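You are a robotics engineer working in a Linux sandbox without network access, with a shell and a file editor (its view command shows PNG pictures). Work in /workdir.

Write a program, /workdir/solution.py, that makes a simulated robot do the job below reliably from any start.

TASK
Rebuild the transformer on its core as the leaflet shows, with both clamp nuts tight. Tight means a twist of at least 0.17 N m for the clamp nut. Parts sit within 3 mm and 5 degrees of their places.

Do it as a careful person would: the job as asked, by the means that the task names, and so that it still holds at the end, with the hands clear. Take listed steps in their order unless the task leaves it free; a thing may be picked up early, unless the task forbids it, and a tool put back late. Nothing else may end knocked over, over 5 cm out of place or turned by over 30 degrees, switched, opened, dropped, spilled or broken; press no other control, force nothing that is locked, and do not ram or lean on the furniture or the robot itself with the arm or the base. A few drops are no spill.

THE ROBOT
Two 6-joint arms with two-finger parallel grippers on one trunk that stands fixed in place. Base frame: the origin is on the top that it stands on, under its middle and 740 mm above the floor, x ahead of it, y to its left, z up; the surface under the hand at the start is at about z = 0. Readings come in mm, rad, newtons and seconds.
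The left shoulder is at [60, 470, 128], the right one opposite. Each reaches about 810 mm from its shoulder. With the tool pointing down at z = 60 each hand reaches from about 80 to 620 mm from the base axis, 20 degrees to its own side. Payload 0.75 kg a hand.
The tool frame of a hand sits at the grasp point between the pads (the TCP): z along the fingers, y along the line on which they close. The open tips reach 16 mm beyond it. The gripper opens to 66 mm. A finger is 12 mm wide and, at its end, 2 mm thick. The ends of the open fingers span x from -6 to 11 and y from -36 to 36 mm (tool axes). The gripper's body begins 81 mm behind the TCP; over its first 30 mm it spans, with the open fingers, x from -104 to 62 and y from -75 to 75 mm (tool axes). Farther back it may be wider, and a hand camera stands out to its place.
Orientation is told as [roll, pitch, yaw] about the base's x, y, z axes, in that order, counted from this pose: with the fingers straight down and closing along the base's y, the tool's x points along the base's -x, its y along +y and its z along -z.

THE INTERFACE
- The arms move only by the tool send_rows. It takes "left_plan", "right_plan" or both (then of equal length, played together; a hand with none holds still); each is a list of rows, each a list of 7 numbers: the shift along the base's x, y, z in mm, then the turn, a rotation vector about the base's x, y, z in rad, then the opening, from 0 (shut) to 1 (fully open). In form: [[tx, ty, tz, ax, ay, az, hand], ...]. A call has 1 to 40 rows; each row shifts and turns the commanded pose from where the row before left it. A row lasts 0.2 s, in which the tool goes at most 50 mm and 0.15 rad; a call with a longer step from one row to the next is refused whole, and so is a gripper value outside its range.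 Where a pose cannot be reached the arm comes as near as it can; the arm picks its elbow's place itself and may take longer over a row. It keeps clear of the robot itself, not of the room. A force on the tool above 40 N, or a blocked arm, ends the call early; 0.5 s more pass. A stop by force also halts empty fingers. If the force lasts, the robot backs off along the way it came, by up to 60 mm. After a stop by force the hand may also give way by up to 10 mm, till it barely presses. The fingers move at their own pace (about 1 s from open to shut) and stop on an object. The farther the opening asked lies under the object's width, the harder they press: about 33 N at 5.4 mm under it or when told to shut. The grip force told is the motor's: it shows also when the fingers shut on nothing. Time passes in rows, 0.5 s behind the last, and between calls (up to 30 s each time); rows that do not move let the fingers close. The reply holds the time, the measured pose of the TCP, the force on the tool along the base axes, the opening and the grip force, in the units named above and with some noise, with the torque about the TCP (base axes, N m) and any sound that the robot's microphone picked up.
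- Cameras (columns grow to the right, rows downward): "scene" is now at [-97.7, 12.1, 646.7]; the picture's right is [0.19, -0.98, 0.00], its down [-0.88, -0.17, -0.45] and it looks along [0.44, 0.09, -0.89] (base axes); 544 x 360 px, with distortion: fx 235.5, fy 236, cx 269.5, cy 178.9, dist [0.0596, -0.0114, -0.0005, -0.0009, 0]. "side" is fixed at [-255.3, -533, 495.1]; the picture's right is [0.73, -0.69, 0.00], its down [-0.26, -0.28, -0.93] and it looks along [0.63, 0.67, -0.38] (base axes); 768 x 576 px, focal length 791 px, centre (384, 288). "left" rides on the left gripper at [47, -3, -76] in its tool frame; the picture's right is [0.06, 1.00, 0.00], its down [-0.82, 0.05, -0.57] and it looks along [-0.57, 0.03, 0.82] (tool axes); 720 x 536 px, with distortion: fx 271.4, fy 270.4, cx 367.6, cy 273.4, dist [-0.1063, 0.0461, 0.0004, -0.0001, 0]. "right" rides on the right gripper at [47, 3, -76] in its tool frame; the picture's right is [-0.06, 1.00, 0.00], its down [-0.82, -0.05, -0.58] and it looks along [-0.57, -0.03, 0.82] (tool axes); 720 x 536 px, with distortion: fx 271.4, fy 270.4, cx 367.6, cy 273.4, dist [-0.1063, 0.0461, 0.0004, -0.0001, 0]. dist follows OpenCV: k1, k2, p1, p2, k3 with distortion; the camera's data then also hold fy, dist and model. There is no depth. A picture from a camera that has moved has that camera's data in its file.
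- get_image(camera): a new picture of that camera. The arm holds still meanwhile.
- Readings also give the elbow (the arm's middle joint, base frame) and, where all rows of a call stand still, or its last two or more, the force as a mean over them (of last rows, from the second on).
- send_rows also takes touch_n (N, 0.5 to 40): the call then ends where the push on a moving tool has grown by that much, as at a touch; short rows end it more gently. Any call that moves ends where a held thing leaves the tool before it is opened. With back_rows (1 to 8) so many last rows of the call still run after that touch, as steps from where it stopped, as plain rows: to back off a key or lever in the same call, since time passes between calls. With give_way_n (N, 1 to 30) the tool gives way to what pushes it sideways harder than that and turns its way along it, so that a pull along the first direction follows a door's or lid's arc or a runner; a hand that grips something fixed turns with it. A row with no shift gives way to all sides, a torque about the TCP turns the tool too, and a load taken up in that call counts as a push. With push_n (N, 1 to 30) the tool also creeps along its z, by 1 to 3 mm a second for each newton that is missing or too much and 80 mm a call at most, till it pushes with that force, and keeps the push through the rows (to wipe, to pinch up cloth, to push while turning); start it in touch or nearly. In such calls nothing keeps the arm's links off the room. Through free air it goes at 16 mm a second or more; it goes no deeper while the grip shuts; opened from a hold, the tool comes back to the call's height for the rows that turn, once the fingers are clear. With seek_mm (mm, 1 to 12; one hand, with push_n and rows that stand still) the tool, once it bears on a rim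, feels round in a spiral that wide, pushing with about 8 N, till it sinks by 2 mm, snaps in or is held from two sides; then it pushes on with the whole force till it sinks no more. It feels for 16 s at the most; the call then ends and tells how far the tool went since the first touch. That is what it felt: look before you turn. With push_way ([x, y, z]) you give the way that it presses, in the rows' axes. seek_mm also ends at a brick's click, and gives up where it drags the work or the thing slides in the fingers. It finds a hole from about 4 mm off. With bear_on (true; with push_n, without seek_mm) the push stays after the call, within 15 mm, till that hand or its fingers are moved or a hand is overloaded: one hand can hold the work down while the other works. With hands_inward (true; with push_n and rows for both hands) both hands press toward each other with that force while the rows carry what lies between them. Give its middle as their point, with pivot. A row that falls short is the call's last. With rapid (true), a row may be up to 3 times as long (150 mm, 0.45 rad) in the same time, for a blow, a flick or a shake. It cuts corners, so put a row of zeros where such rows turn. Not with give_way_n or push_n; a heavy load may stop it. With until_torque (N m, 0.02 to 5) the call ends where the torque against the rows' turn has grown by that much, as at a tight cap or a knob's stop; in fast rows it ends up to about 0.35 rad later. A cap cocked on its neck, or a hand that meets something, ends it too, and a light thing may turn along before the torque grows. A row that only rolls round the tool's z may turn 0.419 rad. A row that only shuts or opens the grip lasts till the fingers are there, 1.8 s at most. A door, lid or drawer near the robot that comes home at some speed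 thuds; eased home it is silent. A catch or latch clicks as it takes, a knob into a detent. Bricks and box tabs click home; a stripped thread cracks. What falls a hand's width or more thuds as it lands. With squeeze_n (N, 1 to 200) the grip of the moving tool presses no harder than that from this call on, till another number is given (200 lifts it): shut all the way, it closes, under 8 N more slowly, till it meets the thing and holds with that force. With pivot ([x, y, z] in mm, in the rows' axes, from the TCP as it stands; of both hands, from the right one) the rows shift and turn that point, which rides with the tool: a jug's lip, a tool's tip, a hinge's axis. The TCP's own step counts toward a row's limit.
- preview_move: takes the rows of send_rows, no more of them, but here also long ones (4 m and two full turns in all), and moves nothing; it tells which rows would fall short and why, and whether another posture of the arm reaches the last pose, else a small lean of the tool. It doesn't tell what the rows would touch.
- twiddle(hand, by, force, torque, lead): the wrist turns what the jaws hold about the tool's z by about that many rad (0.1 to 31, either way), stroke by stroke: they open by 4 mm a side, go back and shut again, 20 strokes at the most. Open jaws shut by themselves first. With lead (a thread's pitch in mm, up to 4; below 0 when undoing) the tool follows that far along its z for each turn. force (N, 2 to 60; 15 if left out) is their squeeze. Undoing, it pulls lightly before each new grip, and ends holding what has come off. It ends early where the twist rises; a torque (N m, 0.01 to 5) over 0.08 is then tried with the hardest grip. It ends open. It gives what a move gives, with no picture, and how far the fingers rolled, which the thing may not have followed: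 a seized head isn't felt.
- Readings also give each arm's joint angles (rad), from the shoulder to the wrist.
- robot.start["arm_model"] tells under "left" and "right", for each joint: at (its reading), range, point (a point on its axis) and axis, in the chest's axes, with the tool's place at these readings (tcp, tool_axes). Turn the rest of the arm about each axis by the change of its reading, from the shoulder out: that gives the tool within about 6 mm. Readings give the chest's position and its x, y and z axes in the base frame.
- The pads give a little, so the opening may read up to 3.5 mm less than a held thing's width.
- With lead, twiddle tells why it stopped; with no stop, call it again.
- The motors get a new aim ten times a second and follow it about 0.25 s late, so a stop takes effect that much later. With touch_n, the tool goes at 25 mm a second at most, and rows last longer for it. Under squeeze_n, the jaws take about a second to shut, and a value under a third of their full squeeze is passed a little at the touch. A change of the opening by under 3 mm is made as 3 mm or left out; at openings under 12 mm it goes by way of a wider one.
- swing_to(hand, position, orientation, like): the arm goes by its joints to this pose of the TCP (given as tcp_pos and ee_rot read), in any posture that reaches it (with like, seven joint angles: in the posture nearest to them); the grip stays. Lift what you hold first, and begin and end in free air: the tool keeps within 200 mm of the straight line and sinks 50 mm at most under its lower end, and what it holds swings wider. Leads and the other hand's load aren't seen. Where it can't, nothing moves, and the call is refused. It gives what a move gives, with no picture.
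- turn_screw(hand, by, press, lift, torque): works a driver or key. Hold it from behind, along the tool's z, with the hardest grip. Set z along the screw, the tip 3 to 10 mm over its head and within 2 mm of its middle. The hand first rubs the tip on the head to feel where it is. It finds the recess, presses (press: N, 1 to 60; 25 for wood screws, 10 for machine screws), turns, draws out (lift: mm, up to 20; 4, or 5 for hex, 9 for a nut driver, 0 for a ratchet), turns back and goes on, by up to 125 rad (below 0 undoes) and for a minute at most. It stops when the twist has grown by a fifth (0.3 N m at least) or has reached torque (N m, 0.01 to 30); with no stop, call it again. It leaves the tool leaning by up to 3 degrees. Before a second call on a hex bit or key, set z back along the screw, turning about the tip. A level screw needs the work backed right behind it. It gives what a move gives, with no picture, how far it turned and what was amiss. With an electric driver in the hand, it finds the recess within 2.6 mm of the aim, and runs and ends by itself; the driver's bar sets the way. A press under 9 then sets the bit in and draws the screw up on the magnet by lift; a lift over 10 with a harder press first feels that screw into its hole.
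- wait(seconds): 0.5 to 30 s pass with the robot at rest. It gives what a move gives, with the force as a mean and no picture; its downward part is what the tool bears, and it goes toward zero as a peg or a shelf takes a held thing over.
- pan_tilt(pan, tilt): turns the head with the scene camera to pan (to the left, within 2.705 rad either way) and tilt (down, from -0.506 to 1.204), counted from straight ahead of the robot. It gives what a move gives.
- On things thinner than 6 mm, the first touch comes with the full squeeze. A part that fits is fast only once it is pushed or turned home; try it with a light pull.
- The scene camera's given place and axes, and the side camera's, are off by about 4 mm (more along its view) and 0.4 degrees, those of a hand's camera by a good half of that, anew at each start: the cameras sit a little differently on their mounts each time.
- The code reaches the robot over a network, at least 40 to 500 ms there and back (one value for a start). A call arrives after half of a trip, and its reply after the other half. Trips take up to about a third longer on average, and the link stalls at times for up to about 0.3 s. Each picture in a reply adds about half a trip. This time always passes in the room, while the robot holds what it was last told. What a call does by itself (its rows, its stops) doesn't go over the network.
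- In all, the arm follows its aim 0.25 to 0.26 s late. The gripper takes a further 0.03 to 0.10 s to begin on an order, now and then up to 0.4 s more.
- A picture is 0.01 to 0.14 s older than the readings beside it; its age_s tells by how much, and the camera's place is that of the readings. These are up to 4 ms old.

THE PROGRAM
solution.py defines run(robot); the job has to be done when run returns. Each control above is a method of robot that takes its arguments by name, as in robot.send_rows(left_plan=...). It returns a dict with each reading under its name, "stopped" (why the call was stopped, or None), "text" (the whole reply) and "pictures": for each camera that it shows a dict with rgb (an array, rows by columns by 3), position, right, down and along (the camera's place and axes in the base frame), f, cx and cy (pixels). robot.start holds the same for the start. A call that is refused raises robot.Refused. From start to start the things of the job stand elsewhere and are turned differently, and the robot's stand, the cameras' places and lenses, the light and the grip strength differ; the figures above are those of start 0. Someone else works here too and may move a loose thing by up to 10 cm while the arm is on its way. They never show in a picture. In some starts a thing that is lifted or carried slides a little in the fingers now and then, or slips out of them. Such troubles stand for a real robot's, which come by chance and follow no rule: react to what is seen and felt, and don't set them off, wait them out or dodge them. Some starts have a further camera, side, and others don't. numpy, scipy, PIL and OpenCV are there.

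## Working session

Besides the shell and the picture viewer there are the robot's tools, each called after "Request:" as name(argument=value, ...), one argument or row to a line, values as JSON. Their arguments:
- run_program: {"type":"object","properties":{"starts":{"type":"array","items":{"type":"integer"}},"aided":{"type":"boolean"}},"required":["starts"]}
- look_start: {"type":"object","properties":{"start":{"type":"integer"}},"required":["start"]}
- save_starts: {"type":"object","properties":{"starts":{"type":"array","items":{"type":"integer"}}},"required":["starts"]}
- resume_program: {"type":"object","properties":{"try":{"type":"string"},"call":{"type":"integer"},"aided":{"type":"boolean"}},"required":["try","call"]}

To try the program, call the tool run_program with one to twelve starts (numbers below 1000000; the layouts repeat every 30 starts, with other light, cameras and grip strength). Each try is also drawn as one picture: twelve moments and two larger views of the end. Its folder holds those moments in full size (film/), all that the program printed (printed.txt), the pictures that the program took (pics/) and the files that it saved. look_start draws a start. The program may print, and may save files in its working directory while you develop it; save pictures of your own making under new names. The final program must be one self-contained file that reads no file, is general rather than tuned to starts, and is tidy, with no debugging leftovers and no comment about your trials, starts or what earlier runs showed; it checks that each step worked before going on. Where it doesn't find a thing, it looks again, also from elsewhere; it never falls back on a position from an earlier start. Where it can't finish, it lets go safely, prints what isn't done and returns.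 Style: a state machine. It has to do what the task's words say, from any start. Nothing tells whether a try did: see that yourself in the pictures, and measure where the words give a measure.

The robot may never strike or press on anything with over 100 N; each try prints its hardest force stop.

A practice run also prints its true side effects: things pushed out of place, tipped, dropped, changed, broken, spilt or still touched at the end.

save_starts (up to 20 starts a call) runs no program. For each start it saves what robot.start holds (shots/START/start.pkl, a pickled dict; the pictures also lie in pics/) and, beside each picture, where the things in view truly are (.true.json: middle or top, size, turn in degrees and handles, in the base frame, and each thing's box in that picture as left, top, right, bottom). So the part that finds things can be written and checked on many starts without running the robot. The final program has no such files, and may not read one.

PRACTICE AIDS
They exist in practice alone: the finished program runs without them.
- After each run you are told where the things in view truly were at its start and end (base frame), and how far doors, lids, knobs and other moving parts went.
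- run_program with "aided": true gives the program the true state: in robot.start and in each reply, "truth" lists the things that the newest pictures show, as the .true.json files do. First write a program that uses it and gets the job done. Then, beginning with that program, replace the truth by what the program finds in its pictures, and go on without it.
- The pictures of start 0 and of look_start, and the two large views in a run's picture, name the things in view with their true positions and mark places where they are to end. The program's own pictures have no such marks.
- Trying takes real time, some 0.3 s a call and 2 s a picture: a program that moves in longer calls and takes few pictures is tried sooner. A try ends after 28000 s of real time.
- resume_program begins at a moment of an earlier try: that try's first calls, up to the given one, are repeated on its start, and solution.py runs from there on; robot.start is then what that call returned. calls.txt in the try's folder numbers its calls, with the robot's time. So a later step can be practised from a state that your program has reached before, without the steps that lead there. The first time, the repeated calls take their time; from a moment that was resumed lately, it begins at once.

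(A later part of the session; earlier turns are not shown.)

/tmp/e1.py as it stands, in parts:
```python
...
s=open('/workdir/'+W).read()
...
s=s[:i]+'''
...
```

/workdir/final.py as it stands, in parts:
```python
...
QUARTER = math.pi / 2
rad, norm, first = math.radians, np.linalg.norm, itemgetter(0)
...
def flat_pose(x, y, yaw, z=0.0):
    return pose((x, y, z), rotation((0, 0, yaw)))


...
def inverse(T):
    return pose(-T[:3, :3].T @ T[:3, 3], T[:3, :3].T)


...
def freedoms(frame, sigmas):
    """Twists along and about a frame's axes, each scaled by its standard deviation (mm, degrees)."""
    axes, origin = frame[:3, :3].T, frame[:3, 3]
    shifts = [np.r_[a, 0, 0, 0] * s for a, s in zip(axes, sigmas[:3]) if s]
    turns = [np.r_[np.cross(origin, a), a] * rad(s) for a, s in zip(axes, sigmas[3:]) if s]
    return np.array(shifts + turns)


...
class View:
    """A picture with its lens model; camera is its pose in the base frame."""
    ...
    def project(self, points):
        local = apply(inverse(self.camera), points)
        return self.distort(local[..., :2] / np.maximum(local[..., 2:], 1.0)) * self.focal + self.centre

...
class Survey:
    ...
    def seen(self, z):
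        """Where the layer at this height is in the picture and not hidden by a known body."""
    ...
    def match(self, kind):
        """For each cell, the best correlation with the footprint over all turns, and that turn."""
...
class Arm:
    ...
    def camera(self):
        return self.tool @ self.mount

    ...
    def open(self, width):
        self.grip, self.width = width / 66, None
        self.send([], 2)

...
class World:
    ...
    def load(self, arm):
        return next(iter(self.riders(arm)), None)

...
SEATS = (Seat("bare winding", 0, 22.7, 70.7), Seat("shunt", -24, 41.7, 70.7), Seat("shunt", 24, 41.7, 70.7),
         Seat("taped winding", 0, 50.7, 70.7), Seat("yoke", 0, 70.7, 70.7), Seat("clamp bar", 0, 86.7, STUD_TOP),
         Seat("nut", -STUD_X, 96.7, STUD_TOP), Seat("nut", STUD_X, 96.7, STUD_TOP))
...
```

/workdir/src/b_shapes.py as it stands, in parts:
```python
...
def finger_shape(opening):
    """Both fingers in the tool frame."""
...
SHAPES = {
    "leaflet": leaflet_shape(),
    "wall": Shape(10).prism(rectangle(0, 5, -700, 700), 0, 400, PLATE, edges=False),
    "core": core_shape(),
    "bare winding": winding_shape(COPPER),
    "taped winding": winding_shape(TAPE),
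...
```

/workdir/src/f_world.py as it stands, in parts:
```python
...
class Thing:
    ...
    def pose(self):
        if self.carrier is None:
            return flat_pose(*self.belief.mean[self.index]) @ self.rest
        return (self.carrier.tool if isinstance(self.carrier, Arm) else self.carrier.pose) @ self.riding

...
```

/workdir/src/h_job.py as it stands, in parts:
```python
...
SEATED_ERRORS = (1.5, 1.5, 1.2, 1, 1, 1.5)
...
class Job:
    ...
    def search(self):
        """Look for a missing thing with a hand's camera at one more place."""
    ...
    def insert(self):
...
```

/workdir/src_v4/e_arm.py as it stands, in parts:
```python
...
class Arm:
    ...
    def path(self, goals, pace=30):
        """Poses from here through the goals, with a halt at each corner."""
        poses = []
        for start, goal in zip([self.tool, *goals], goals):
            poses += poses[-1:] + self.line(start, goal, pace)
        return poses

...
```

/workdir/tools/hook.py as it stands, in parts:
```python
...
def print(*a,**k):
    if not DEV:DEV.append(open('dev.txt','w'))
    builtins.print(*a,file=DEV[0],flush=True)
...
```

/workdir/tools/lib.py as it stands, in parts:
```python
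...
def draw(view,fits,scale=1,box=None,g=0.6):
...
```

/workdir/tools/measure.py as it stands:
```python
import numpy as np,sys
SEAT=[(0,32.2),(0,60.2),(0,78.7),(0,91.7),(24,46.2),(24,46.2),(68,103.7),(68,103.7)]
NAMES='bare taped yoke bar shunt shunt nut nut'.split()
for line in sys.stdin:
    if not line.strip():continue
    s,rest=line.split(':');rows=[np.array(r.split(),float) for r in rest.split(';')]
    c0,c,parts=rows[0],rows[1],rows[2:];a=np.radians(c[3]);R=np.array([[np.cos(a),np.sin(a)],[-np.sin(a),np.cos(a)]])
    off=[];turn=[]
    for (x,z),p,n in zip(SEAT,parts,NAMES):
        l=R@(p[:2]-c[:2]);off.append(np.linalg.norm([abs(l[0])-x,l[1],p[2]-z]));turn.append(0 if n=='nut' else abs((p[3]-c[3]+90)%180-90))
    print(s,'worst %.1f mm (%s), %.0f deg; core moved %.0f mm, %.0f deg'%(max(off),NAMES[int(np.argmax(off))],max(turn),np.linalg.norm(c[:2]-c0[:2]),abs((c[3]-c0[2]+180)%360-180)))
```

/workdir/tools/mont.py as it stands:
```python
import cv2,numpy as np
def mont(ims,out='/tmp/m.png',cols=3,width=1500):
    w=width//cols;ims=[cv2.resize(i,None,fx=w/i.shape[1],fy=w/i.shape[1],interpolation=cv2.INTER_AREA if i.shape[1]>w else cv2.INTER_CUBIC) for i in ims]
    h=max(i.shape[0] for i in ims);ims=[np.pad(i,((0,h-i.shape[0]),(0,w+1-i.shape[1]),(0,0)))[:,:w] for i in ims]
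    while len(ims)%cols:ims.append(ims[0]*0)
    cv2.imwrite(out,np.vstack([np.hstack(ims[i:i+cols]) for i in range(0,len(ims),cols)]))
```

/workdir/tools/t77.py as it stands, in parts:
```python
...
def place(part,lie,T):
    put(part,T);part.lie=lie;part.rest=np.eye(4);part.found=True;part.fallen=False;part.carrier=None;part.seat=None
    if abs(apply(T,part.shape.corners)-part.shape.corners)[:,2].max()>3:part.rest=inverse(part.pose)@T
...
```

Request:
run_program(
  starts=[100,101,102,103,104,105,126,119,106,107,108,109],
)

```text
start 100: the program ran to its end; ended at 983 s after 692 calls; force stops 0; side effects: none; picture: runs/054_start100/film.png
truly, at the start (base frame, mm): transformer core middle [294.0, 84.0, 53.0], turned 37.0 degrees; bare winding middle [223.0, 236.0, 10.0], turned -6.0 degrees; taped winding middle [295.0, -91.0, 10.0], turned 11.0 degrees; iron yoke middle [46.0, 186.0, 8.0], turned -180.0 degrees; clamp bar middle [111.0, -29.0, 5.0], turned -105.0 degrees; small iron shunt middle [330.0, -166.0, 5.0], turned -40.0 degrees; small iron shunt middle [362.0, -235.0, 5.0], turned -124.0 degrees; clamp nut middle [99.0, 104.0, 7.0], turned 61.0 degrees; clamp nut middle [217.0, -130.0, 7.0], turned -150.0 degrees; leaflet middle [564.0, 74.0, 133.0], turned -87.0 degrees
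truly, at the end (base frame, mm): transformer core middle [287.0, 94.0, 53.0], turned 37.0 degrees; bare winding middle [286.0, 94.0, 33.0], turned -143.0 degrees; taped winding middle [286.0, 94.0, 61.0], turned 37.0 degrees; iron yoke middle [285.0, 93.0, 79.0], turned -143.0 degrees; clamp bar middle [286.0, 94.0, 92.0], turned -143.0 degrees; small iron shunt middle [267.0, 78.0, 47.0], turned -143.0 degrees; small iron shunt middle [305.0, 108.0, 47.0], turned -143.0 degrees; clamp nut middle [233.0, 53.0, 104.0], turned 64.0 degrees; clamp nut middle [341.0, 135.0, 104.0], turned 161.0 degrees
Done: all parts are seated and both nuts are tight.

start 101: the program ran to its end; ended at 1351 s after 725 calls; force stops 0; side effects: none; picture: runs/054_start101/film.png
truly, at the start (base frame, mm): transformer core middle [199.0, 36.0, 53.0], turned 120.0 degrees; bare winding middle [382.0, 316.0, 10.0], turned 123.0 degrees; taped winding middle [326.0, -166.0, 10.0], turned -19.0 degrees; iron yoke middle [159.0, 230.0, 8.0], turned -133.0 degrees; clamp bar middle [332.0, -13.0, 5.0], turned 80.0 degrees; small iron shunt middle [242.0, -148.0, 5.0], turned -71.0 degrees; small iron shunt middle [357.0, 113.0, 5.0], turned -179.0 degrees; clamp nut middle [397.0, -53.0, 7.0], turned -139.0 degrees; clamp nut middle [433.0, -239.0, 7.0], turned -33.0 degrees; leaflet middle [614.0, 60.0, 133.0], turned -92.0 degrees
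truly, at the end (base frame, mm): transformer core middle [199.0, 36.0, 53.0], turned 119.0 degrees; bare winding middle [198.0, 35.0, 33.0], turned 119.0 degrees; taped winding middle [199.0, 36.0, 61.0], turned 119.0 degrees; iron yoke middle [200.0, 33.0, 79.0], turned -61.0 degrees; clamp bar middle [199.0, 35.0, 92.0], turned 119.0 degrees; small iron shunt middle [188.0, 57.0, 47.0], turned -61.0 degrees; small iron shunt middle [210.0, 14.0, 47.0], turned 119.0 degrees; clamp nut middle [166.0, 95.0, 104.0], turned 43.0 degrees; clamp nut middle [232.0, -24.0, 104.0], turned -16.0 degrees
TAKE: the nut isn't where it was
Done: all parts are seated and both nuts are tight.

start 102: the program ran to its end; ended at 1091 s after 728 calls; force stops 0; side effects: none; picture: runs/054_start102/film.png
truly, at the start (base frame, mm): transformer core middle [417.0, 37.0, 53.0], turned -81.0 degrees; bare winding middle [275.0, 84.0, 10.0], turned 51.0 degrees; taped winding middle [433.0, -151.0, 10.0], turned 69.0 degrees; iron yoke middle [255.0, -22.0, 8.0], turned 28.0 degrees; clamp bar middle [427.0, 293.0, 5.0], turned -27.0 degrees; small iron shunt middle [468.0, -219.0, 5.0], turned 104.0 degrees; small iron shunt middle [316.0, -128.0, 5.0], turned 39.0 degrees; clamp nut middle [512.0, 131.0, 7.0], turned -25.0 degrees; clamp nut middle [533.0, -59.0, 7.0], turned 160.0 degrees; leaflet middle [670.0, 44.0, 133.0], turned -91.0 degrees
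truly, at the end (base frame, mm): transformer core middle [362.0, 101.0, 53.0], turned -105.0 degrees; bare winding middle [362.0, 101.0, 33.0], turned 76.0 degrees; taped winding middle [362.0, 102.0, 61.0], turned -105.0 degrees; iron yoke middle [362.0, 101.0, 79.0], turned 75.0 degrees; clamp bar middle [362.0, 101.0, 92.0], turned -104.0 degrees; small iron shunt middle [367.0, 125.0, 47.0], turned 75.0 degrees; small iron shunt middle [355.0, 79.0, 47.0], turned 76.0 degrees; clamp nut middle [345.0, 36.0, 104.0], turned -64.0 degrees; clamp nut middle [379.0, 167.0, 104.0], turned 63.0 degrees
TAKE: the bare winding isn't where it was
Done: all parts are seated and both nuts are tight.

start 103: the program ran to its end; ended at 1255 s after 740 calls; force stops 0; side effects: none; picture: runs/054_start103/film.png
truly, at the start (base frame, mm): transformer core middle [221.0, 193.0, 53.0], turned -72.0 degrees; bare winding middle [439.0, 321.0, 10.0], turned 165.0 degrees; taped winding middle [440.0, -257.0, 10.0], turned 153.0 degrees; iron yoke middle [213.0, -113.0, 8.0], turned 140.0 degrees; clamp bar middle [365.0, 4.0, 5.0], turned 131.0 degrees; small iron shunt middle [325.0, -234.0, 5.0], turned 141.0 degrees; small iron shunt middle [231.0, 27.0, 5.0], turned 35.0 degrees; clamp nut middle [332.0, 123.0, 7.0], turned -144.0 degrees; clamp nut middle [412.0, -128.0, 7.0], turned -34.0 degrees; leaflet middle [663.0, -31.0, 133.0], turned -88.0 degrees
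truly, at the end (base frame, mm): transformer core middle [245.0, 168.0, 53.0], turned -72.0 degrees; bare winding middle [246.0, 167.0, 33.0], turned 108.0 degrees; taped winding middle [246.0, 168.0, 61.0], turned -72.0 degrees; iron yoke middle [246.0, 168.0, 79.0], turned -72.0 degrees; clamp bar middle [245.0, 168.0, 92.0], turned 108.0 degrees; small iron shunt middle [239.0, 190.0, 47.0], turned -72.0 degrees; small iron shunt middle [254.0, 145.0, 47.0], turned 108.0 degrees; clamp nut middle [266.0, 103.0, 104.0], turned -65.0 degrees; clamp nut middle [224.0, 233.0, 104.0], turned -156.0 degrees
TAKE: the shunt isn't where it was
CARRY: the part slipped out of the fingers
Done: all parts are seated and both nuts are tight.

start 104: the program ran to its end; ended at 1183 s after 843 calls; force stops 0; side effects: none; picture: runs/054_start104/film.png
truly, at the start (base frame, mm): transformer core middle [341.0, 29.0, 53.0], turned -67.0 degrees; bare winding middle [360.0, 208.0, 10.0], turned 98.0 degrees; taped winding middle [354.0, -216.0, 10.0], turned 165.0 degrees; iron yoke middle [95.0, 216.0, 8.0], turned 81.0 degrees; clamp bar middle [115.0, 48.0, 5.0], turned -108.0 degrees; small iron shunt middle [255.0, -217.0, 5.0], turned 149.0 degrees; small iron shunt middle [214.0, 81.0, 5.0], turned -41.0 degrees; clamp nut middle [284.0, -138.0, 7.0], turned -126.0 degrees; clamp nut middle [209.0, -52.0, 7.0], turned 126.0 degrees; leaflet middle [574.0, 167.0, 133.0], turned -92.0 degrees
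truly, at the end (base frame, mm): transformer core middle [340.0, 29.0, 53.0], turned -67.0 degrees; bare winding middle [340.0, 28.0, 33.0], turned 113.0 degrees; taped winding middle [341.0, 28.0, 61.0], turned 112.0 degrees; iron yoke middle [341.0, 28.0, 79.0], turned 113.0 degrees; clamp bar middle [341.0, 28.0, 92.0], turned -67.0 degrees; small iron shunt middle [331.0, 50.0, 47.0], turned -68.0 degrees; small iron shunt middle [350.0, 6.0, 47.0], turned -68.0 degrees; clamp nut middle [366.0, -34.0, 104.0], turned 176.0 degrees; clamp nut middle [314.0, 91.0, 104.0], turned -21.0 degrees; leaflet middle [574.0, 167.0, 133.0], turned -92.0 degrees
TAKE: the bare winding isn't where it was
TIGHTEN: the fingers don't get hold of the nut
Done: all parts are seated and both nuts are tight.

start 105: the program ran to its end; ended at 1128 s after 744 calls; force stops 0; side effects: none; picture: runs/054_start105/film.png
truly, at the start (base frame, mm): transformer core middle [156.0, -99.0, 53.0], turned 21.0 degrees; bare winding middle [342.0, 270.0, 10.0], turned 80.0 degrees; taped winding middle [470.0, -73.0, 10.0], turned -89.0 degrees; iron yoke middle [181.0, 145.0, 8.0], turned -160.0 degrees; clamp bar middle [406.0, 149.0, 5.0], turned 20.0 degrees; small iron shunt middle [315.0, -250.0, 5.0], turned 22.0 degrees; small iron shunt middle [273.0, 132.0, 5.0], turned 93.0 degrees; clamp nut middle [357.0, -44.0, 7.0], turned -123.0 degrees; clamp nut middle [409.0, 9.0, 7.0], turned -177.0 degrees; leaflet middle [656.0, 163.0, 133.0], turned -92.0 degrees
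truly, at the end (base frame, mm): transformer core middle [162.0, -118.0, 53.0], turned 12.0 degrees; bare winding middle [162.0, -118.0, 33.0], turned 12.0 degrees; taped winding middle [163.0, -117.0, 61.0], turned -168.0 degrees; iron yoke middle [163.0, -117.0, 79.0], turned -168.0 degrees; clamp bar middle [163.0, -117.0, 92.0], turned 12.0 degrees; small iron shunt middle [139.0, -121.0, 47.0], turned 12.0 degrees; small iron shunt middle [186.0, -112.0, 47.0], turned 12.0 degrees; clamp nut middle [96.0, -132.0, 104.0], turned -144.0 degrees; clamp nut middle [229.0, -104.0, 104.0], turned 64.0 degrees
CARRY: the part slipped out of the fingers
Done: all parts are seated and both nuts are tight.

start 126: the program ran to its end; ended at 2079 s after 777 calls; force stops 4, the hardest at 40 N; side effects: none; picture: runs/054_start126/film.png
truly, at the start (base frame, mm): transformer core middle [214.0, 305.0, 53.0], turned -61.0 degrees; bare winding middle [94.0, 158.0, 10.0], turned 177.0 degrees; taped winding middle [340.0, -61.0, 10.0], turned 146.0 degrees; iron yoke middle [222.0, -42.0, 8.0], turned 14.0 degrees; clamp bar middle [321.0, -232.0, 5.0], turned -31.0 degrees; small iron shunt middle [185.0, -247.0, 5.0], turned -179.0 degrees; small iron shunt middle [110.0, -26.0, 5.0], turned -118.0 degrees; clamp nut middle [71.0, -116.0, 7.0], turned 129.0 degrees; clamp nut middle [326.0, 99.0, 7.0], turned -65.0 degrees; leaflet middle [516.0, 81.0, 133.0], turned -90.0 degrees
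truly, at the end (base frame, mm): transformer core middle [326.0, 253.0, 53.0], turned -79.0 degrees; bare winding middle [326.0, 252.0, 33.0], turned 101.0 degrees; taped winding middle [340.0, -61.0, 10.0], turned 146.0 degrees; iron yoke middle [222.0, -42.0, 8.0], turned 14.0 degrees; clamp bar middle [321.0, -232.0, 5.0], turned -31.0 degrees; small iron shunt middle [185.0, -247.0, 5.0], turned -179.0 degrees; small iron shunt middle [110.0, -26.0, 5.0], turned -118.0 degrees; clamp nut middle [71.0, -116.0, 7.0], turned 129.0 degrees; clamp nut middle [326.0, 99.0, 7.0], turned -65.0 degrees; leaflet middle [516.0, 81.0, 133.0], turned -90.0 degrees
SLIDE: the left hand met something
SLIDE: the left hand met something
SLIDE: the left hand met something
SLIDE: the left hand met something
TAKE: the shunt isn't where it was
TAKE: the shunt isn't where it was
TAKE: the shunt isn't where it was
TAKE: the shunt isn't where it was
TAKE: the shunt isn't where it was
TAKE: the shunt isn't where it was
TAKE: the shunt isn't where it was
TAKE: the shunt isn't where it was
TAKE: the shunt isn't where it was
TAKE: the shunt isn't where it was
TAKE: the shunt isn't where it was
TAKE: the shunt isn't where it was
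TAKE: the shunt isn't where it was
TAKE: the shunt isn't where it was
TAKE: the shunt isn't where it was
TAKE: the shunt isn't where it was
TAKE: the shunt isn't where it was
TAKE: the shunt isn't where it was
TAKE: the shunt isn't where it was
TAKE: the shunt isn't where it was
TAKE: the shunt isn't where it was
Not done: the shunt isn't fitted; the shunt isn't fitted; the taped winding isn't fitted; the yoke isn't fitted; the clamp bar isn't fitted; the nut isn't fitted; the nut isn't fitted

start 119: the program ran to its end; ended at 1116 s after 740 calls; force stops 0; side effects: none; picture: runs/054_start119/film.png
truly, at the start (base frame, mm): transformer core middle [413.0, 17.0, 53.0], turned -11.0 degrees; bare winding middle [284.0, 289.0, 10.0], turned -179.0 degrees; taped winding middle [454.0, -191.0, 10.0], turned -178.0 degrees; iron yoke middle [352.0, 169.0, 8.0], turned 85.0 degrees; clamp bar middle [454.0, 179.0, 5.0], turned -72.0 degrees; small iron shunt middle [196.0, 18.0, 5.0], turned 68.0 degrees; small iron shunt middle [277.0, -57.0, 5.0], turned 25.0 degrees; clamp nut middle [438.0, -115.0, 7.0], turned -77.0 degrees; clamp nut middle [322.0, -178.0, 7.0], turned -42.0 degrees; leaflet middle [671.0, 75.0, 133.0], turned -90.0 degrees
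truly, at the end (base frame, mm): transformer core middle [355.0, 65.0, 53.0], turned 14.0 degrees; bare winding middle [356.0, 65.0, 33.0], turned -166.0 degrees; taped winding middle [356.0, 65.0, 61.0], turned -166.0 degrees; iron yoke middle [356.0, 65.0, 79.0], turned -166.0 degrees; clamp bar middle [355.0, 65.0, 92.0], turned 14.0 degrees; small iron shunt middle [379.0, 71.0, 47.0], turned -166.0 degrees; small iron shunt middle [332.0, 59.0, 47.0], turned -166.0 degrees; clamp nut middle [289.0, 49.0, 104.0], turned -139.0 degrees; clamp nut middle [421.0, 82.0, 104.0], turned -18.0 degrees
TAKE: the nut isn't where it was
Done: all parts are seated and both nuts are tight.

start 106: the program ran to its end; ended at 1163 s after 743 calls; force stops 0; side effects: none; picture: runs/054_start106/film.png
truly, at the start (base frame, mm): transformer core middle [220.0, -145.0, 53.0], turned 100.0 degrees; bare winding middle [384.0, 154.0, 10.0], turned -164.0 degrees; taped winding middle [479.0, -36.0, 10.0], turned 121.0 degrees; iron yoke middle [344.0, 315.0, 8.0], turned 159.0 degrees; clamp bar middle [246.0, 63.0, 5.0], turned 116.0 degrees; small iron shunt middle [370.0, -188.0, 5.0], turned 85.0 degrees; small iron shunt middle [488.0, -273.0, 5.0], turned 109.0 degrees; clamp nut middle [405.0, -35.0, 7.0], turned -156.0 degrees; clamp nut middle [464.0, -189.0, 7.0], turned 114.0 degrees; leaflet middle [655.0, 61.0, 133.0], turned -91.0 degrees
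truly, at the end (base frame, mm): transformer core middle [208.0, -151.0, 53.0], turned 103.0 degrees; bare winding middle [208.0, -151.0, 33.0], turned -77.0 degrees; taped winding middle [208.0, -151.0, 61.0], turned 103.0 degrees; iron yoke middle [209.0, -150.0, 79.0], turned 104.0 degrees; clamp bar middle [208.0, -150.0, 92.0], turned 103.0 degrees; small iron shunt middle [203.0, -127.0, 47.0], turned -76.0 degrees; small iron shunt middle [213.0, -173.0, 47.0], turned 103.0 degrees; clamp nut middle [193.0, -84.0, 104.0], turned 84.0 degrees; clamp nut middle [224.0, -217.0, 104.0], turned 20.0 degrees
TAKE: the bare winding isn't where it was
CARRY: the part slipped out of the fingers
TIGHTEN: the fingers don't get hold of the nut
Done: all parts are seated and both nuts are tight.

start 107: the program ran to its end; ended at 1519 s after 807 calls; force stops 0; side effects: none; picture: runs/054_start107/film.png
truly, at the start (base frame, mm): transformer core middle [371.0, 28.0, 53.0], turned -94.0 degrees; bare winding middle [290.0, 195.0, 10.0], turned 161.0 degrees; taped winding middle [392.0, -163.0, 10.0], turned 107.0 degrees; iron yoke middle [239.0, -150.0, 8.0], turned 82.0 degrees; clamp bar middle [185.0, -11.0, 5.0], turned -42.0 degrees; small iron shunt middle [479.0, -118.0, 5.0], turned 114.0 degrees; small iron shunt middle [329.0, -245.0, 5.0], turned 27.0 degrees; clamp nut middle [388.0, 172.0, 7.0], turned 170.0 degrees; clamp nut middle [458.0, 33.0, 7.0], turned 137.0 degrees; leaflet middle [636.0, 74.0, 133.0], turned -84.0 degrees
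truly, at the end (base frame, mm): transformer core middle [368.0, 29.0, 53.0], turned -92.0 degrees; bare winding middle [368.0, 29.0, 33.0], turned 88.0 degrees; taped winding middle [369.0, 29.0, 61.0], turned 88.0 degrees; iron yoke middle [368.0, 30.0, 79.0], turned 88.0 degrees; clamp bar middle [368.0, 30.0, 92.0], turned -92.0 degrees; small iron shunt middle [369.0, 53.0, 47.0], turned 87.0 degrees; small iron shunt middle [366.0, 6.0, 47.0], turned 88.0 degrees; clamp nut middle [366.0, -39.0, 104.0], turned 92.0 degrees; clamp nut middle [371.0, 97.0, 104.0], turned -90.0 degrees
TAKE: the nut isn't where it was
Done: all parts are seated and both nuts are tight.

start 108: the program ran to its end; ended at 1355 s after 776 calls; force stops 0; side effects: none; picture: runs/054_start108/film.png
truly, at the start (base frame, mm): transformer core middle [383.0, 47.0, 53.0], turned -91.0 degrees; bare winding middle [458.0, 274.0, 10.0], turned 170.0 degrees; taped winding middle [394.0, -137.0, 10.0], turned -15.0 degrees; iron yoke middle [152.0, 53.0, 8.0], turned -150.0 degrees; clamp bar middle [209.0, -36.0, 5.0], turned -180.0 degrees; small iron shunt middle [299.0, -97.0, 5.0], turned 150.0 degrees; small iron shunt middle [292.0, -249.0, 5.0], turned 42.0 degrees; clamp nut middle [401.0, 172.0, 7.0], turned 94.0 degrees; clamp nut middle [489.0, -162.0, 7.0], turned -173.0 degrees; leaflet middle [678.0, 37.0, 133.0], turned -88.0 degrees
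truly, at the end (base frame, mm): transformer core middle [346.0, 36.0, 53.0], turned -85.0 degrees; bare winding middle [346.0, 36.0, 33.0], turned 95.0 degrees; taped winding middle [346.0, 36.0, 61.0], turned 95.0 degrees; iron yoke middle [346.0, 35.0, 79.0], turned -85.0 degrees; clamp bar middle [346.0, 36.0, 92.0], turned 95.0 degrees; small iron shunt middle [345.0, 59.0, 47.0], turned 95.0 degrees; small iron shunt middle [348.0, 11.0, 47.0], turned 95.0 degrees; clamp nut middle [341.0, 103.0, 104.0], turned 8.0 degrees; clamp nut middle [352.0, -32.0, 104.0], turned 163.0 degrees
TAKE: the shunt isn't where it was
the shunt rests on the rim
Done: all parts are seated and both nuts are tight.

start 109: the program ran to its end; ended at 1158 s after 699 calls; force stops 0; side effects: none; picture: runs/054_start109/film.png
truly, at the start (base frame, mm): transformer core middle [202.0, 91.0, 53.0], turned 0.0 degrees; bare winding middle [265.0, 287.0, 10.0], turned 83.0 degrees; taped winding middle [459.0, -23.0, 10.0], turned -88.0 degrees; iron yoke middle [354.0, 312.0, 8.0], turned 109.0 degrees; clamp bar middle [428.0, 126.0, 5.0], turned -71.0 degrees; small iron shunt middle [483.0, -121.0, 5.0], turned 112.0 degrees; small iron shunt middle [397.0, -231.0, 5.0], turned -96.0 degrees; clamp nut middle [279.0, -7.0, 7.0], turned -27.0 degrees; clamp nut middle [266.0, -221.0, 7.0], turned 46.0 degrees; leaflet middle [664.0, 33.0, 133.0], turned -92.0 degrees
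truly, at the end (base frame, mm): transformer core middle [205.0, 100.0, 53.0], turned 5.0 degrees; bare winding middle [204.0, 100.0, 33.0], turned -175.0 degrees; taped winding middle [204.0, 100.0, 61.0], turned 5.0 degrees; iron yoke middle [204.0, 100.0, 79.0], turned -175.0 degrees; clamp bar middle [204.0, 100.0, 92.0], turned 5.0 degrees; small iron shunt middle [229.0, 103.0, 47.0], turned 5.0 degrees; small iron shunt middle [181.0, 97.0, 47.0], turned -175.0 degrees; clamp nut middle [137.0, 94.0, 104.0], turned -52.0 degrees; clamp nut middle [272.0, 106.0, 104.0], turned 169.0 degrees
SET_DOWN: the part slipped out of the fingers
Done: all parts are seated and both nuts are tight.
```

```bash
cd /workdir && cp final.py final_v4.py && python tools/measure.py <<'EOF'
100: 294 84 37; 287 94 53 37; 286 94 33 -143; 286 94 61 37; 285 93 79 -143; 286 94 92 -143; 267 78 47 -143; 305 108 47 -143; 233 53 104 64; 341 135 104 161
101: 199 36 120; 199 36 53 119; 198 35 33 119; 199 36 61 119; 200 33 79 -61; 199 35 92 119; 188 57 47 -61; 210 14 47 119; 166 95 104 43; 232 -24 104 -16
102: 417 37 -81; 362 101 53 -105; 362 101 33 76; 362 102 61 -105; 362 101 79 75; 362 101 92 -104; 367 125 47 75; 355 79 47 76; 345 36 104 -64; 379 167 104 63
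103: 221 193 -72; 245 168 53 -72; 246 167 33 108; 246 168 61 -72; 246 168 79 -72; 245 168 92 108; 239 190 47 -72; 254 145 47 108; 266 103 104 -65; 224 233 104 -156
104: 341 29 -67; 340 29 53 -67; 340 28 33 113; 341 28 61 112; 341 28 79 113; 341 28 92 -67; 331 50 47 -68; 350 6 47 -68; 366 -34 104 176; 314 91 104 -21
105: 156 -99 21; 162 -118 53 12; 162 -118 33 12; 163 -117 61 -168; 163 -117 79 -168; 163 -117 92 12; 139 -121 47 12; 186 -112 47 12; 96 -132 104 -144; 229 -104 104 64
119: 413 17 -11; 355 65 53 14; 356 65 33 -166; 356 65 61 -166; 356 65 79 -166; 355 65 92 14; 379 71 47 -166; 332 59 47 -166; 289 49 104 -139; 421 82 104 -18
106: 220 -145 100; 208 -151 53 103; 208 -151 33 -77; 208 -151 61 103; 209 -150 79 104; 208 -150 92 103; 203 -127 47 -76; 213 -173 47 103; 193 -84 104 84; 224 -217 104 20
107: 371 28 -94; 368 29 53 -92; 368 29 33 88; 369 29 61 88; 368 30 79 88; 368 30 92 -92; 369 53 47 87; 366 6 47 88; 366 -39 104 92; 371 97 104 -90
108: 383 47 -91; 346 36 53 -85; 346 36 33 95; 346 36 61 95; 346 35 79 -85; 346 36 92 95; 345 59 47 95; 348 11 47 95; 341 103 104 8; 352 -32 104 163
109: 202 91 0; 205 100 53 5; 204 100 33 -175; 204 100 61 5; 204 100 79 -175; 204 100 92 5; 229 103 47 5; 181 97 47 -175; 137 94 104 -52; 272 106 104 169
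EOF
cat > tools/pics.py <<'EOF'
"""pics.py RUN T0 T1: the program's pictures between two times, with call number and camera place."""
import json,glob,sys,numpy as np
r='/workdir/runs/'+sys.argv[1]
imgs=[c for c in (l.split() for l in open(r+'/calls.txt')) if c[-1]=='get_image']
fs=sorted((f for f in glob.glob(r+'/pics/*.json') if '/000_' not in f),key=lambda f:int(f.split('/')[-1].split('_')[0]))
print(' | '.join('c%s %ss %s %s'%(c[0],c[1].split('.')[0],f.split('/')[-1][:-5],' '.join('%d'%v for v in json.load(open(f))['position'])) for c,f in zip(imgs,fs) if float(sys.argv[2])<float(c[1])<float(sys.argv[3])))
EOF
python tools/pics.py 054_start126 200 480
```

```text
100 worst 2.3 mm (yoke), 0 deg; core moved 12 mm, 0 deg
101 worst 3.2 mm (yoke), 0 deg; core moved 0 mm, 1 deg
102 worst 1.7 mm (shunt), 1 deg; core moved 84 mm, 24 deg
103 worst 1.8 mm (shunt), 0 deg; core moved 35 mm, 0 deg
104 worst 1.6 mm (taped), 1 deg; core moved 1 mm, 0 deg
105 worst 2.2 mm (shunt), 0 deg; core moved 20 mm, 9 deg
119 worst 1.3 mm (bare), 0 deg; core moved 75 mm, 25 deg
106 worst 1.6 mm (shunt), 1 deg; core moved 13 mm, 3 deg
107 worst 1.7 mm (shunt), 1 deg; core moved 3 mm, 2 deg
108 worst 1.6 mm (shunt), 0 deg; core moved 39 mm, 6 deg
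109 worst 1.3 mm (bare), 0 deg; core moved 9 mm, 5 deg
c129 215s 154_left 299 301 158 | c131 223s 157_left 295 303 212 | c133 225s 159_left 298 301 176 | c143 237s 170_left 312 291 200 | c146 244s 173_right 132 -239 150 | c148 246s 175_right 132 -240 111 | c153 253s 181_scene -99 10 645 | c155 260s 183_right 135 -238 152 | c157 262s 185_right 133 -240 110 | c162 269s 191_scene -99 10 645 | c164 277s 193_right 143 -137 228 | c166 281s 195_right 77 -215 223 | c168 286s 198_right 154 -293 236 | c170 291s 200_right 257 -318 224 | c172 296s 202_right 285 -219 227 | c174 312s 205_right 134 -241 153 | c176 314s 207_right 134 -242 110 | c181 321s 212_scene -99 10 645 | c183 329s 214_right 143 -139 226 | c185 333s 216_right 77 -216 223 | c187 338s 219_right 154 -294 235 | c189 343s 221_right 257 -317 224 | c191 348s 223_right 285 -217 226 | c193 363s 226_right 155 -292 282 | c195 369s 228_right 316 -120 225 | c197 373s 230_right 224 -182 224 | c199 378s 232_right 239 -302 224 | c201 383s 235_right 359 -328 223 | c203 387s 237_right 423 -240 226 | c205 403s 239_right 233 -308 274 | c207 408s 242_right 45 57 224 | c209 413s 244_right 34 -49 226 | c211 417s 246_right 94 -127 223 | c213 422s 248_right 198 -69 226 | c215 427s 250_right 191 41 225 | c217 444s 253_right 134 -244 149 | c219 445s 255_right 134 -242 111 | c224 453s 260_scene -99 10 645 | c226 460s 262_right 133 -240 151 | c228 462s 264_right 133 -242 110 | c233 470s 269_scene -99 10 645 | c235 477s 271_right 143 -143 226
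```

```bash
cd /workdir && cat > tools/t88.py <<'EOF'
import sys;sys.path.insert(0,'/workdir/tools')
from lib import *
import json,cv2
def pic(r,n):
    d=json.load(open(f'runs/{r}/pics/{n}.json'));d['rgb']=cv2.imread(f'runs/{r}/pics/{n}.png')[...,::-1];return View(d)
r,dn,al=np.array([-0.06,1,0]),np.array([-.82,-.05,-.58]),np.array([-.57,-.03,.82]);u,_,v=np.linalg.svd(np.array([r,dn,al]).T);M=pose((47,3,-76),u@v)
if __name__=='__main__':
  ims=[[],[]]
  for n in ('173_right','175_right','185_right','207_right'):
    v=pic('054_start126',n);tool=v.camera@inverse(M);T=flat_pose(185,-247,rad(-179+90))
    fs=[search(v,SHAPES['shunt'],T@flat_pose(0,0,k),freedoms(T,(10,10,3,1,1,5)),[(finger_shape(58),tool)],tries=6) for k in (0,QUARTER)]
    f=max(fs,key=lambda f:f.score)
    print(n,'score %.2f count %.0f'%(f.score,f.count),len(f.outline),f.pose[:3,3].round(1))
    p=v.project(f.pose[:3,3]).astype(int);lo=np.clip(p-80,0,v.size-160)
    ims[0].append(cv2.resize(np.uint8(v.rgb[lo[1]:lo[1]+160,lo[0]:lo[0]+160,::-1]),(320,320),interpolation=cv2.INTER_CUBIC));ims[1].append(draw(v,[f],2,(*lo,160,160)))
  cv2.imwrite('view/s126.png',np.vstack([np.hstack(i) for i in ims]))
EOF
python tools/t88.py
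```

```text
173_right score 0.52 count 88 111 [ 182.7 -243.5   -2.5]
175_right score 0.30 count 91 111 [ 181.9 -243.9   -2.3]
185_right score 0.29 count 91 111 [ 182.9 -244.1   -2.9]
207_right score 0.27 count 91 111 [ 182.7 -244.2   -3.1]
```

View /workdir/view/s126.png

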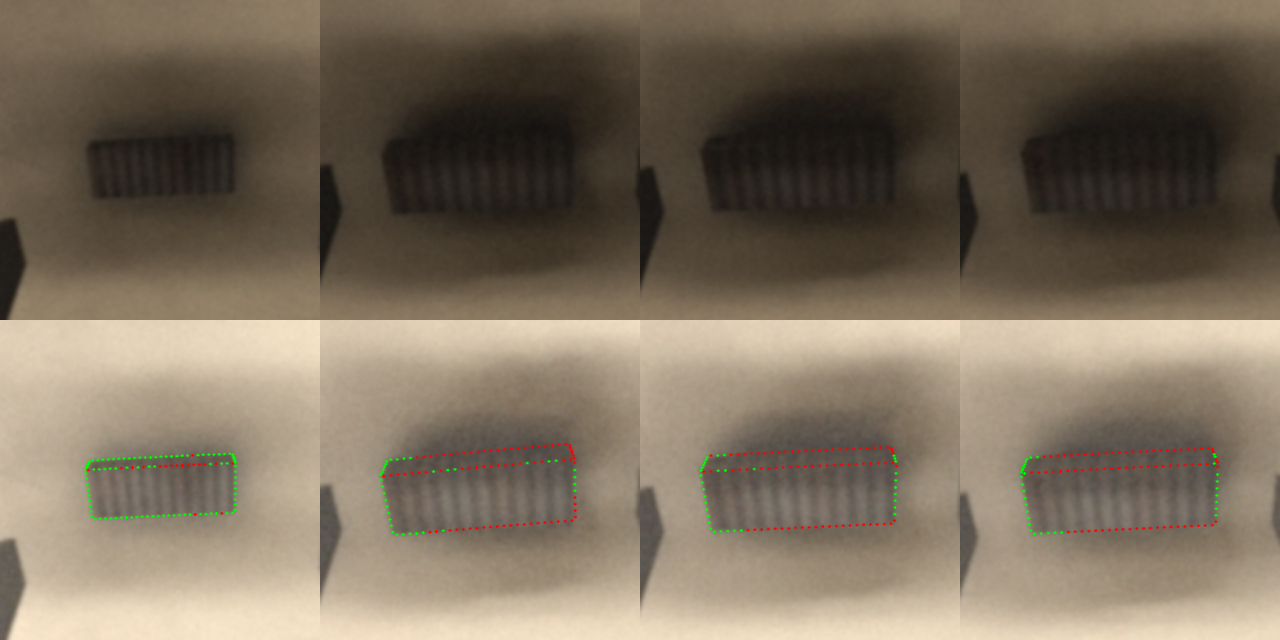

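```bash
cd /workdir && cat > tools/t89.py <<'EOF'
import glob,re,collections,numpy as np
S=collections.defaultdict(list)
for f in glob.glob('runs/0[34]*/dev.txt'):
    if int(f[5:8])<38:continue
    st=None;k=0;rows=[]
    for l in open(f,errors='ignore'):
        if l.startswith('=='):st=l.split()[1];seen=collections.Counter()
        m=re.match(r'\s+v\d+ c(\d+) (.+?) s(\d\.\d+) n(\d+)',l)
        if m and st in('TAKE','CHECK','RUN_NUT','TIGHTEN') and m[2] not in('core','fingers'):
            seen[m[2]]+=1;S[(st+(str(min(seen[m[2]],2)) if st=='TAKE' else ''),m[2])].append(float(m[3]))
for k in sorted(S):
    v=np.sort(S[k])
    if len(v)>20:print('%-9s %-14s n%4d lowest'%(*k,len(v)),' '.join('%.2f'%x for x in v[:9]),' median %.2f'%np.median(v))
EOF
python tools/t89.py; python tools/pics.py 054_start101 380 760
```

```text
CHECK     bare winding   n  52 lowest 0.59 0.61 0.61 0.61 0.61 0.62 0.63 0.63 0.63  median 0.67
CHECK     clamp bar      n  42 lowest 0.77 0.77 0.77 0.77 0.78 0.79 0.79 0.81 0.81  median 0.84
CHECK     nut            n 129 lowest 0.56 0.59 0.60 0.61 0.63 0.64 0.65 0.66 0.66  median 0.77
CHECK     shunt          n 100 lowest 0.43 0.46 0.46 0.47 0.48 0.49 0.49 0.49 0.49  median 0.61
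CHECK     taped winding  n  45 lowest 0.72 0.72 0.73 0.73 0.73 0.74 0.74 0.75 0.75  median 0.79
CHECK     yoke           n  45 lowest 0.66 0.68 0.70 0.70 0.71 0.71 0.71 0.75 0.76  median 0.79
RUN_NUT   nut            n 658 lowest 0.29 0.46 0.47 0.49 0.51 0.52 0.52 0.53 0.53  median 0.69
TAKE1     bare winding   n  79 lowest 0.01 0.02 0.02 0.04 0.56 0.60 0.63 0.64 0.64  median 0.68
TAKE1     clamp bar      n  68 lowest 0.06 0.07 0.56 0.60 0.61 0.62 0.63 0.63 0.63  median 0.71
TAKE1     nut            n 230 lowest 0.03 0.48 0.54 0.54 0.55 0.56 0.56 0.57 0.58  median 0.72
TAKE1     shunt          n 202 lowest 0.00 0.03 0.04 0.32 0.33 0.41 0.44 0.45 0.47  median 0.69
TAKE1     taped winding  n  94 lowest 0.63 0.66 0.67 0.67 0.67 0.67 0.67 0.68 0.68  median 0.73
TAKE1     yoke           n  68 lowest 0.01 0.10 0.35 0.36 0.36 0.36 0.36 0.37 0.38  median 0.53
TAKE2     bare winding   n 128 lowest 0.01 0.02 0.03 0.05 0.25 0.25 0.26 0.26 0.26  median 0.60
TAKE2     clamp bar      n  66 lowest 0.48 0.55 0.56 0.58 0.58 0.59 0.59 0.60 0.60  median 0.68
TAKE2     nut            n 229 lowest 0.01 0.50 0.52 0.53 0.53 0.54 0.54 0.56 0.56  median 0.71
TAKE2     shunt          n 190 lowest 0.00 0.01 0.01 0.03 0.03 0.08 0.36 0.37 0.38  median 0.65
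TAKE2     taped winding  n 148 lowest 0.02 0.06 0.10 0.25 0.27 0.28 0.29 0.29 0.29  median 0.67
TAKE2     yoke           n  66 lowest 0.37 0.37 0.39 0.41 0.41 0.41 0.43 0.46 0.46  median 0.58
TIGHTEN   nut            n 662 lowest 0.47 0.48 0.48 0.52 0.55 0.56 0.56 0.56 0.57  median 0.70
c203 381s 241_left 185 81 178 | c227 418s 266_left 182 81 219 | c230 430s 270_right 314 -56 149 | c232 433s 272_right 317 -52 111 | c241 449s 282_right 212 -2 229 | c243 452s 284_right 213 -1 218 | c247 457s 288_right 213 0 209 | c259 476s 301_right 212 -1 223 | c261 483s 303_right 391 -258 158 | c263 486s 305_right 390 -256 117 | c270 499s 313_right 202 -56 225 | c272 502s 315_right 201 -58 216 | c279 512s 322_right 200 -57 205 | c290 529s 334_right 200 -57 199 | c296 542s 340_right 259 16 220 | c310 572s 355_right 261 15 216 | c320 593s 366_right 259 13 216 | c329 612s 375_right 261 13 217 | c351 650s 399_right 261 14 217 | c363 673s 411_right 259 13 220 | c375 698s 424_right 260 13 214 | c389 719s 438_right 264 0 240 | c391 727s 441_right 369 -87 157 | c393 730s 443_right 368 -88 118 | c401 746s 451_right 123 -95 126
```

```bash
cd /workdir && cat > solution.py <<'EOF'
def run(robot):
    for t in robot.start.get("truth") or []:
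        if t["name"][-4:] in ("core", "yoke", " bar"):
            print(t["name"], t["centre"], t["yaw"])
EOF
cat > tools/t90.py <<'EOF'
import sys;sys.path.insert(0,'/workdir/tools')
from t88 import *
for run,n,core in (('054_start101','241_left',(199,36,119)),('054_start101','266_left',(199,36,119))):
    v=pic(run,n);tool=v.camera@inverse(M);T=flat_pose(*core[:2],rad(core[2]))
    att=[(SHAPES[s.kind],pose((s.x,0,s.z))) for s in SEATS[:5]];scr=[(finger_shape(50),tool)]
    c=search(v,SHAPES['core'],T,freedoms(T,(10,10,5,1.5,1.5,4)),scr,att,tries=6)
    Y=c.pose@pose((0,0,70.7+4*(n[1]=='4')));y=search(v,SHAPES['yoke'],Y,freedoms(Y,SEATED_ERRORS),scr+[(SHAPES['core'],c.pose)]+[(s,c.pose@P) for s,P in att[:4]])
    print(n,'core %.2f n%d'%(c.score,c.count),'yoke %.2f'%y.score,(inverse(c.pose)@y.pose)[:3,3].round(1))
cv2.imwrite('view/y101.png',np.hstack([cv2.resize(np.uint8(v.rgb[...,::-1]),(600,447)),cv2.resize(draw(v,[c,y]),(600,447))]))
EOF
python tools/t90.py
```

```text
241_left core 0.25 n344 yoke 0.31 [ 0.4 -0.9 74.6]
266_left core 0.75 n345 yoke 0.73 [-2.4 -0.  71.4]
```

Request:
resume_program(
  try="054_start101",
  call=227,
  aided=true,
)

```text
start 101: the program ran to its end; ended at 419 s after 0 calls; force stops 0; side effects: none; picture: runs/055_start101/film.png
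truly, at the start (base frame, mm): transformer core middle [199.0, 36.0, 53.0], turned 120.0 degrees; bare winding middle [382.0, 316.0, 10.0], turned 123.0 degrees; taped winding middle [326.0, -166.0, 10.0], turned -19.0 degrees; iron yoke middle [159.0, 230.0, 8.0], turned -133.0 degrees; clamp bar middle [332.0, -13.0, 5.0], turned 80.0 degrees; small iron shunt middle [242.0, -148.0, 5.0], turned -71.0 degrees; small iron shunt middle [357.0, 113.0, 5.0], turned -179.0 degrees; clamp nut middle [397.0, -53.0, 7.0], turned -139.0 degrees; clamp nut middle [433.0, -239.0, 7.0], turned -33.0 degrees; leaflet middle [614.0, 60.0, 133.0], turned -92.0 degrees
truly, at the end (base frame, mm): transformer core middle [200.0, 36.0, 53.0], turned 120.0 degrees; bare winding middle [199.0, 36.0, 33.0], turned 120.0 degrees; taped winding middle [200.0, 37.0, 61.0], turned 120.0 degrees; iron yoke middle [201.0, 34.0, 79.0], turned -60.0 degrees; clamp bar middle [332.0, -13.0, 5.0], turned 80.0 degrees; small iron shunt middle [188.0, 57.0, 47.0], turned -60.0 degrees; small iron shunt middle [211.0, 14.0, 47.0], turned 120.0 degrees; clamp nut middle [397.0, -53.0, 7.0], turned -139.0 degrees; clamp nut middle [433.0, -239.0, 7.0], turned -33.0 degrees; leaflet middle [614.0, 60.0, 133.0], turned -92.0 degrees
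transformer core [200.0, 36.0, 53.0] 120.0
iron yoke [201.0, 34.0, 79.0] -60.0
clamp bar [332.0, -13.0, 5.0] 80.0
```

```bash
cd /workdir && cp final.py solution.py
```

```text
(no output)
```

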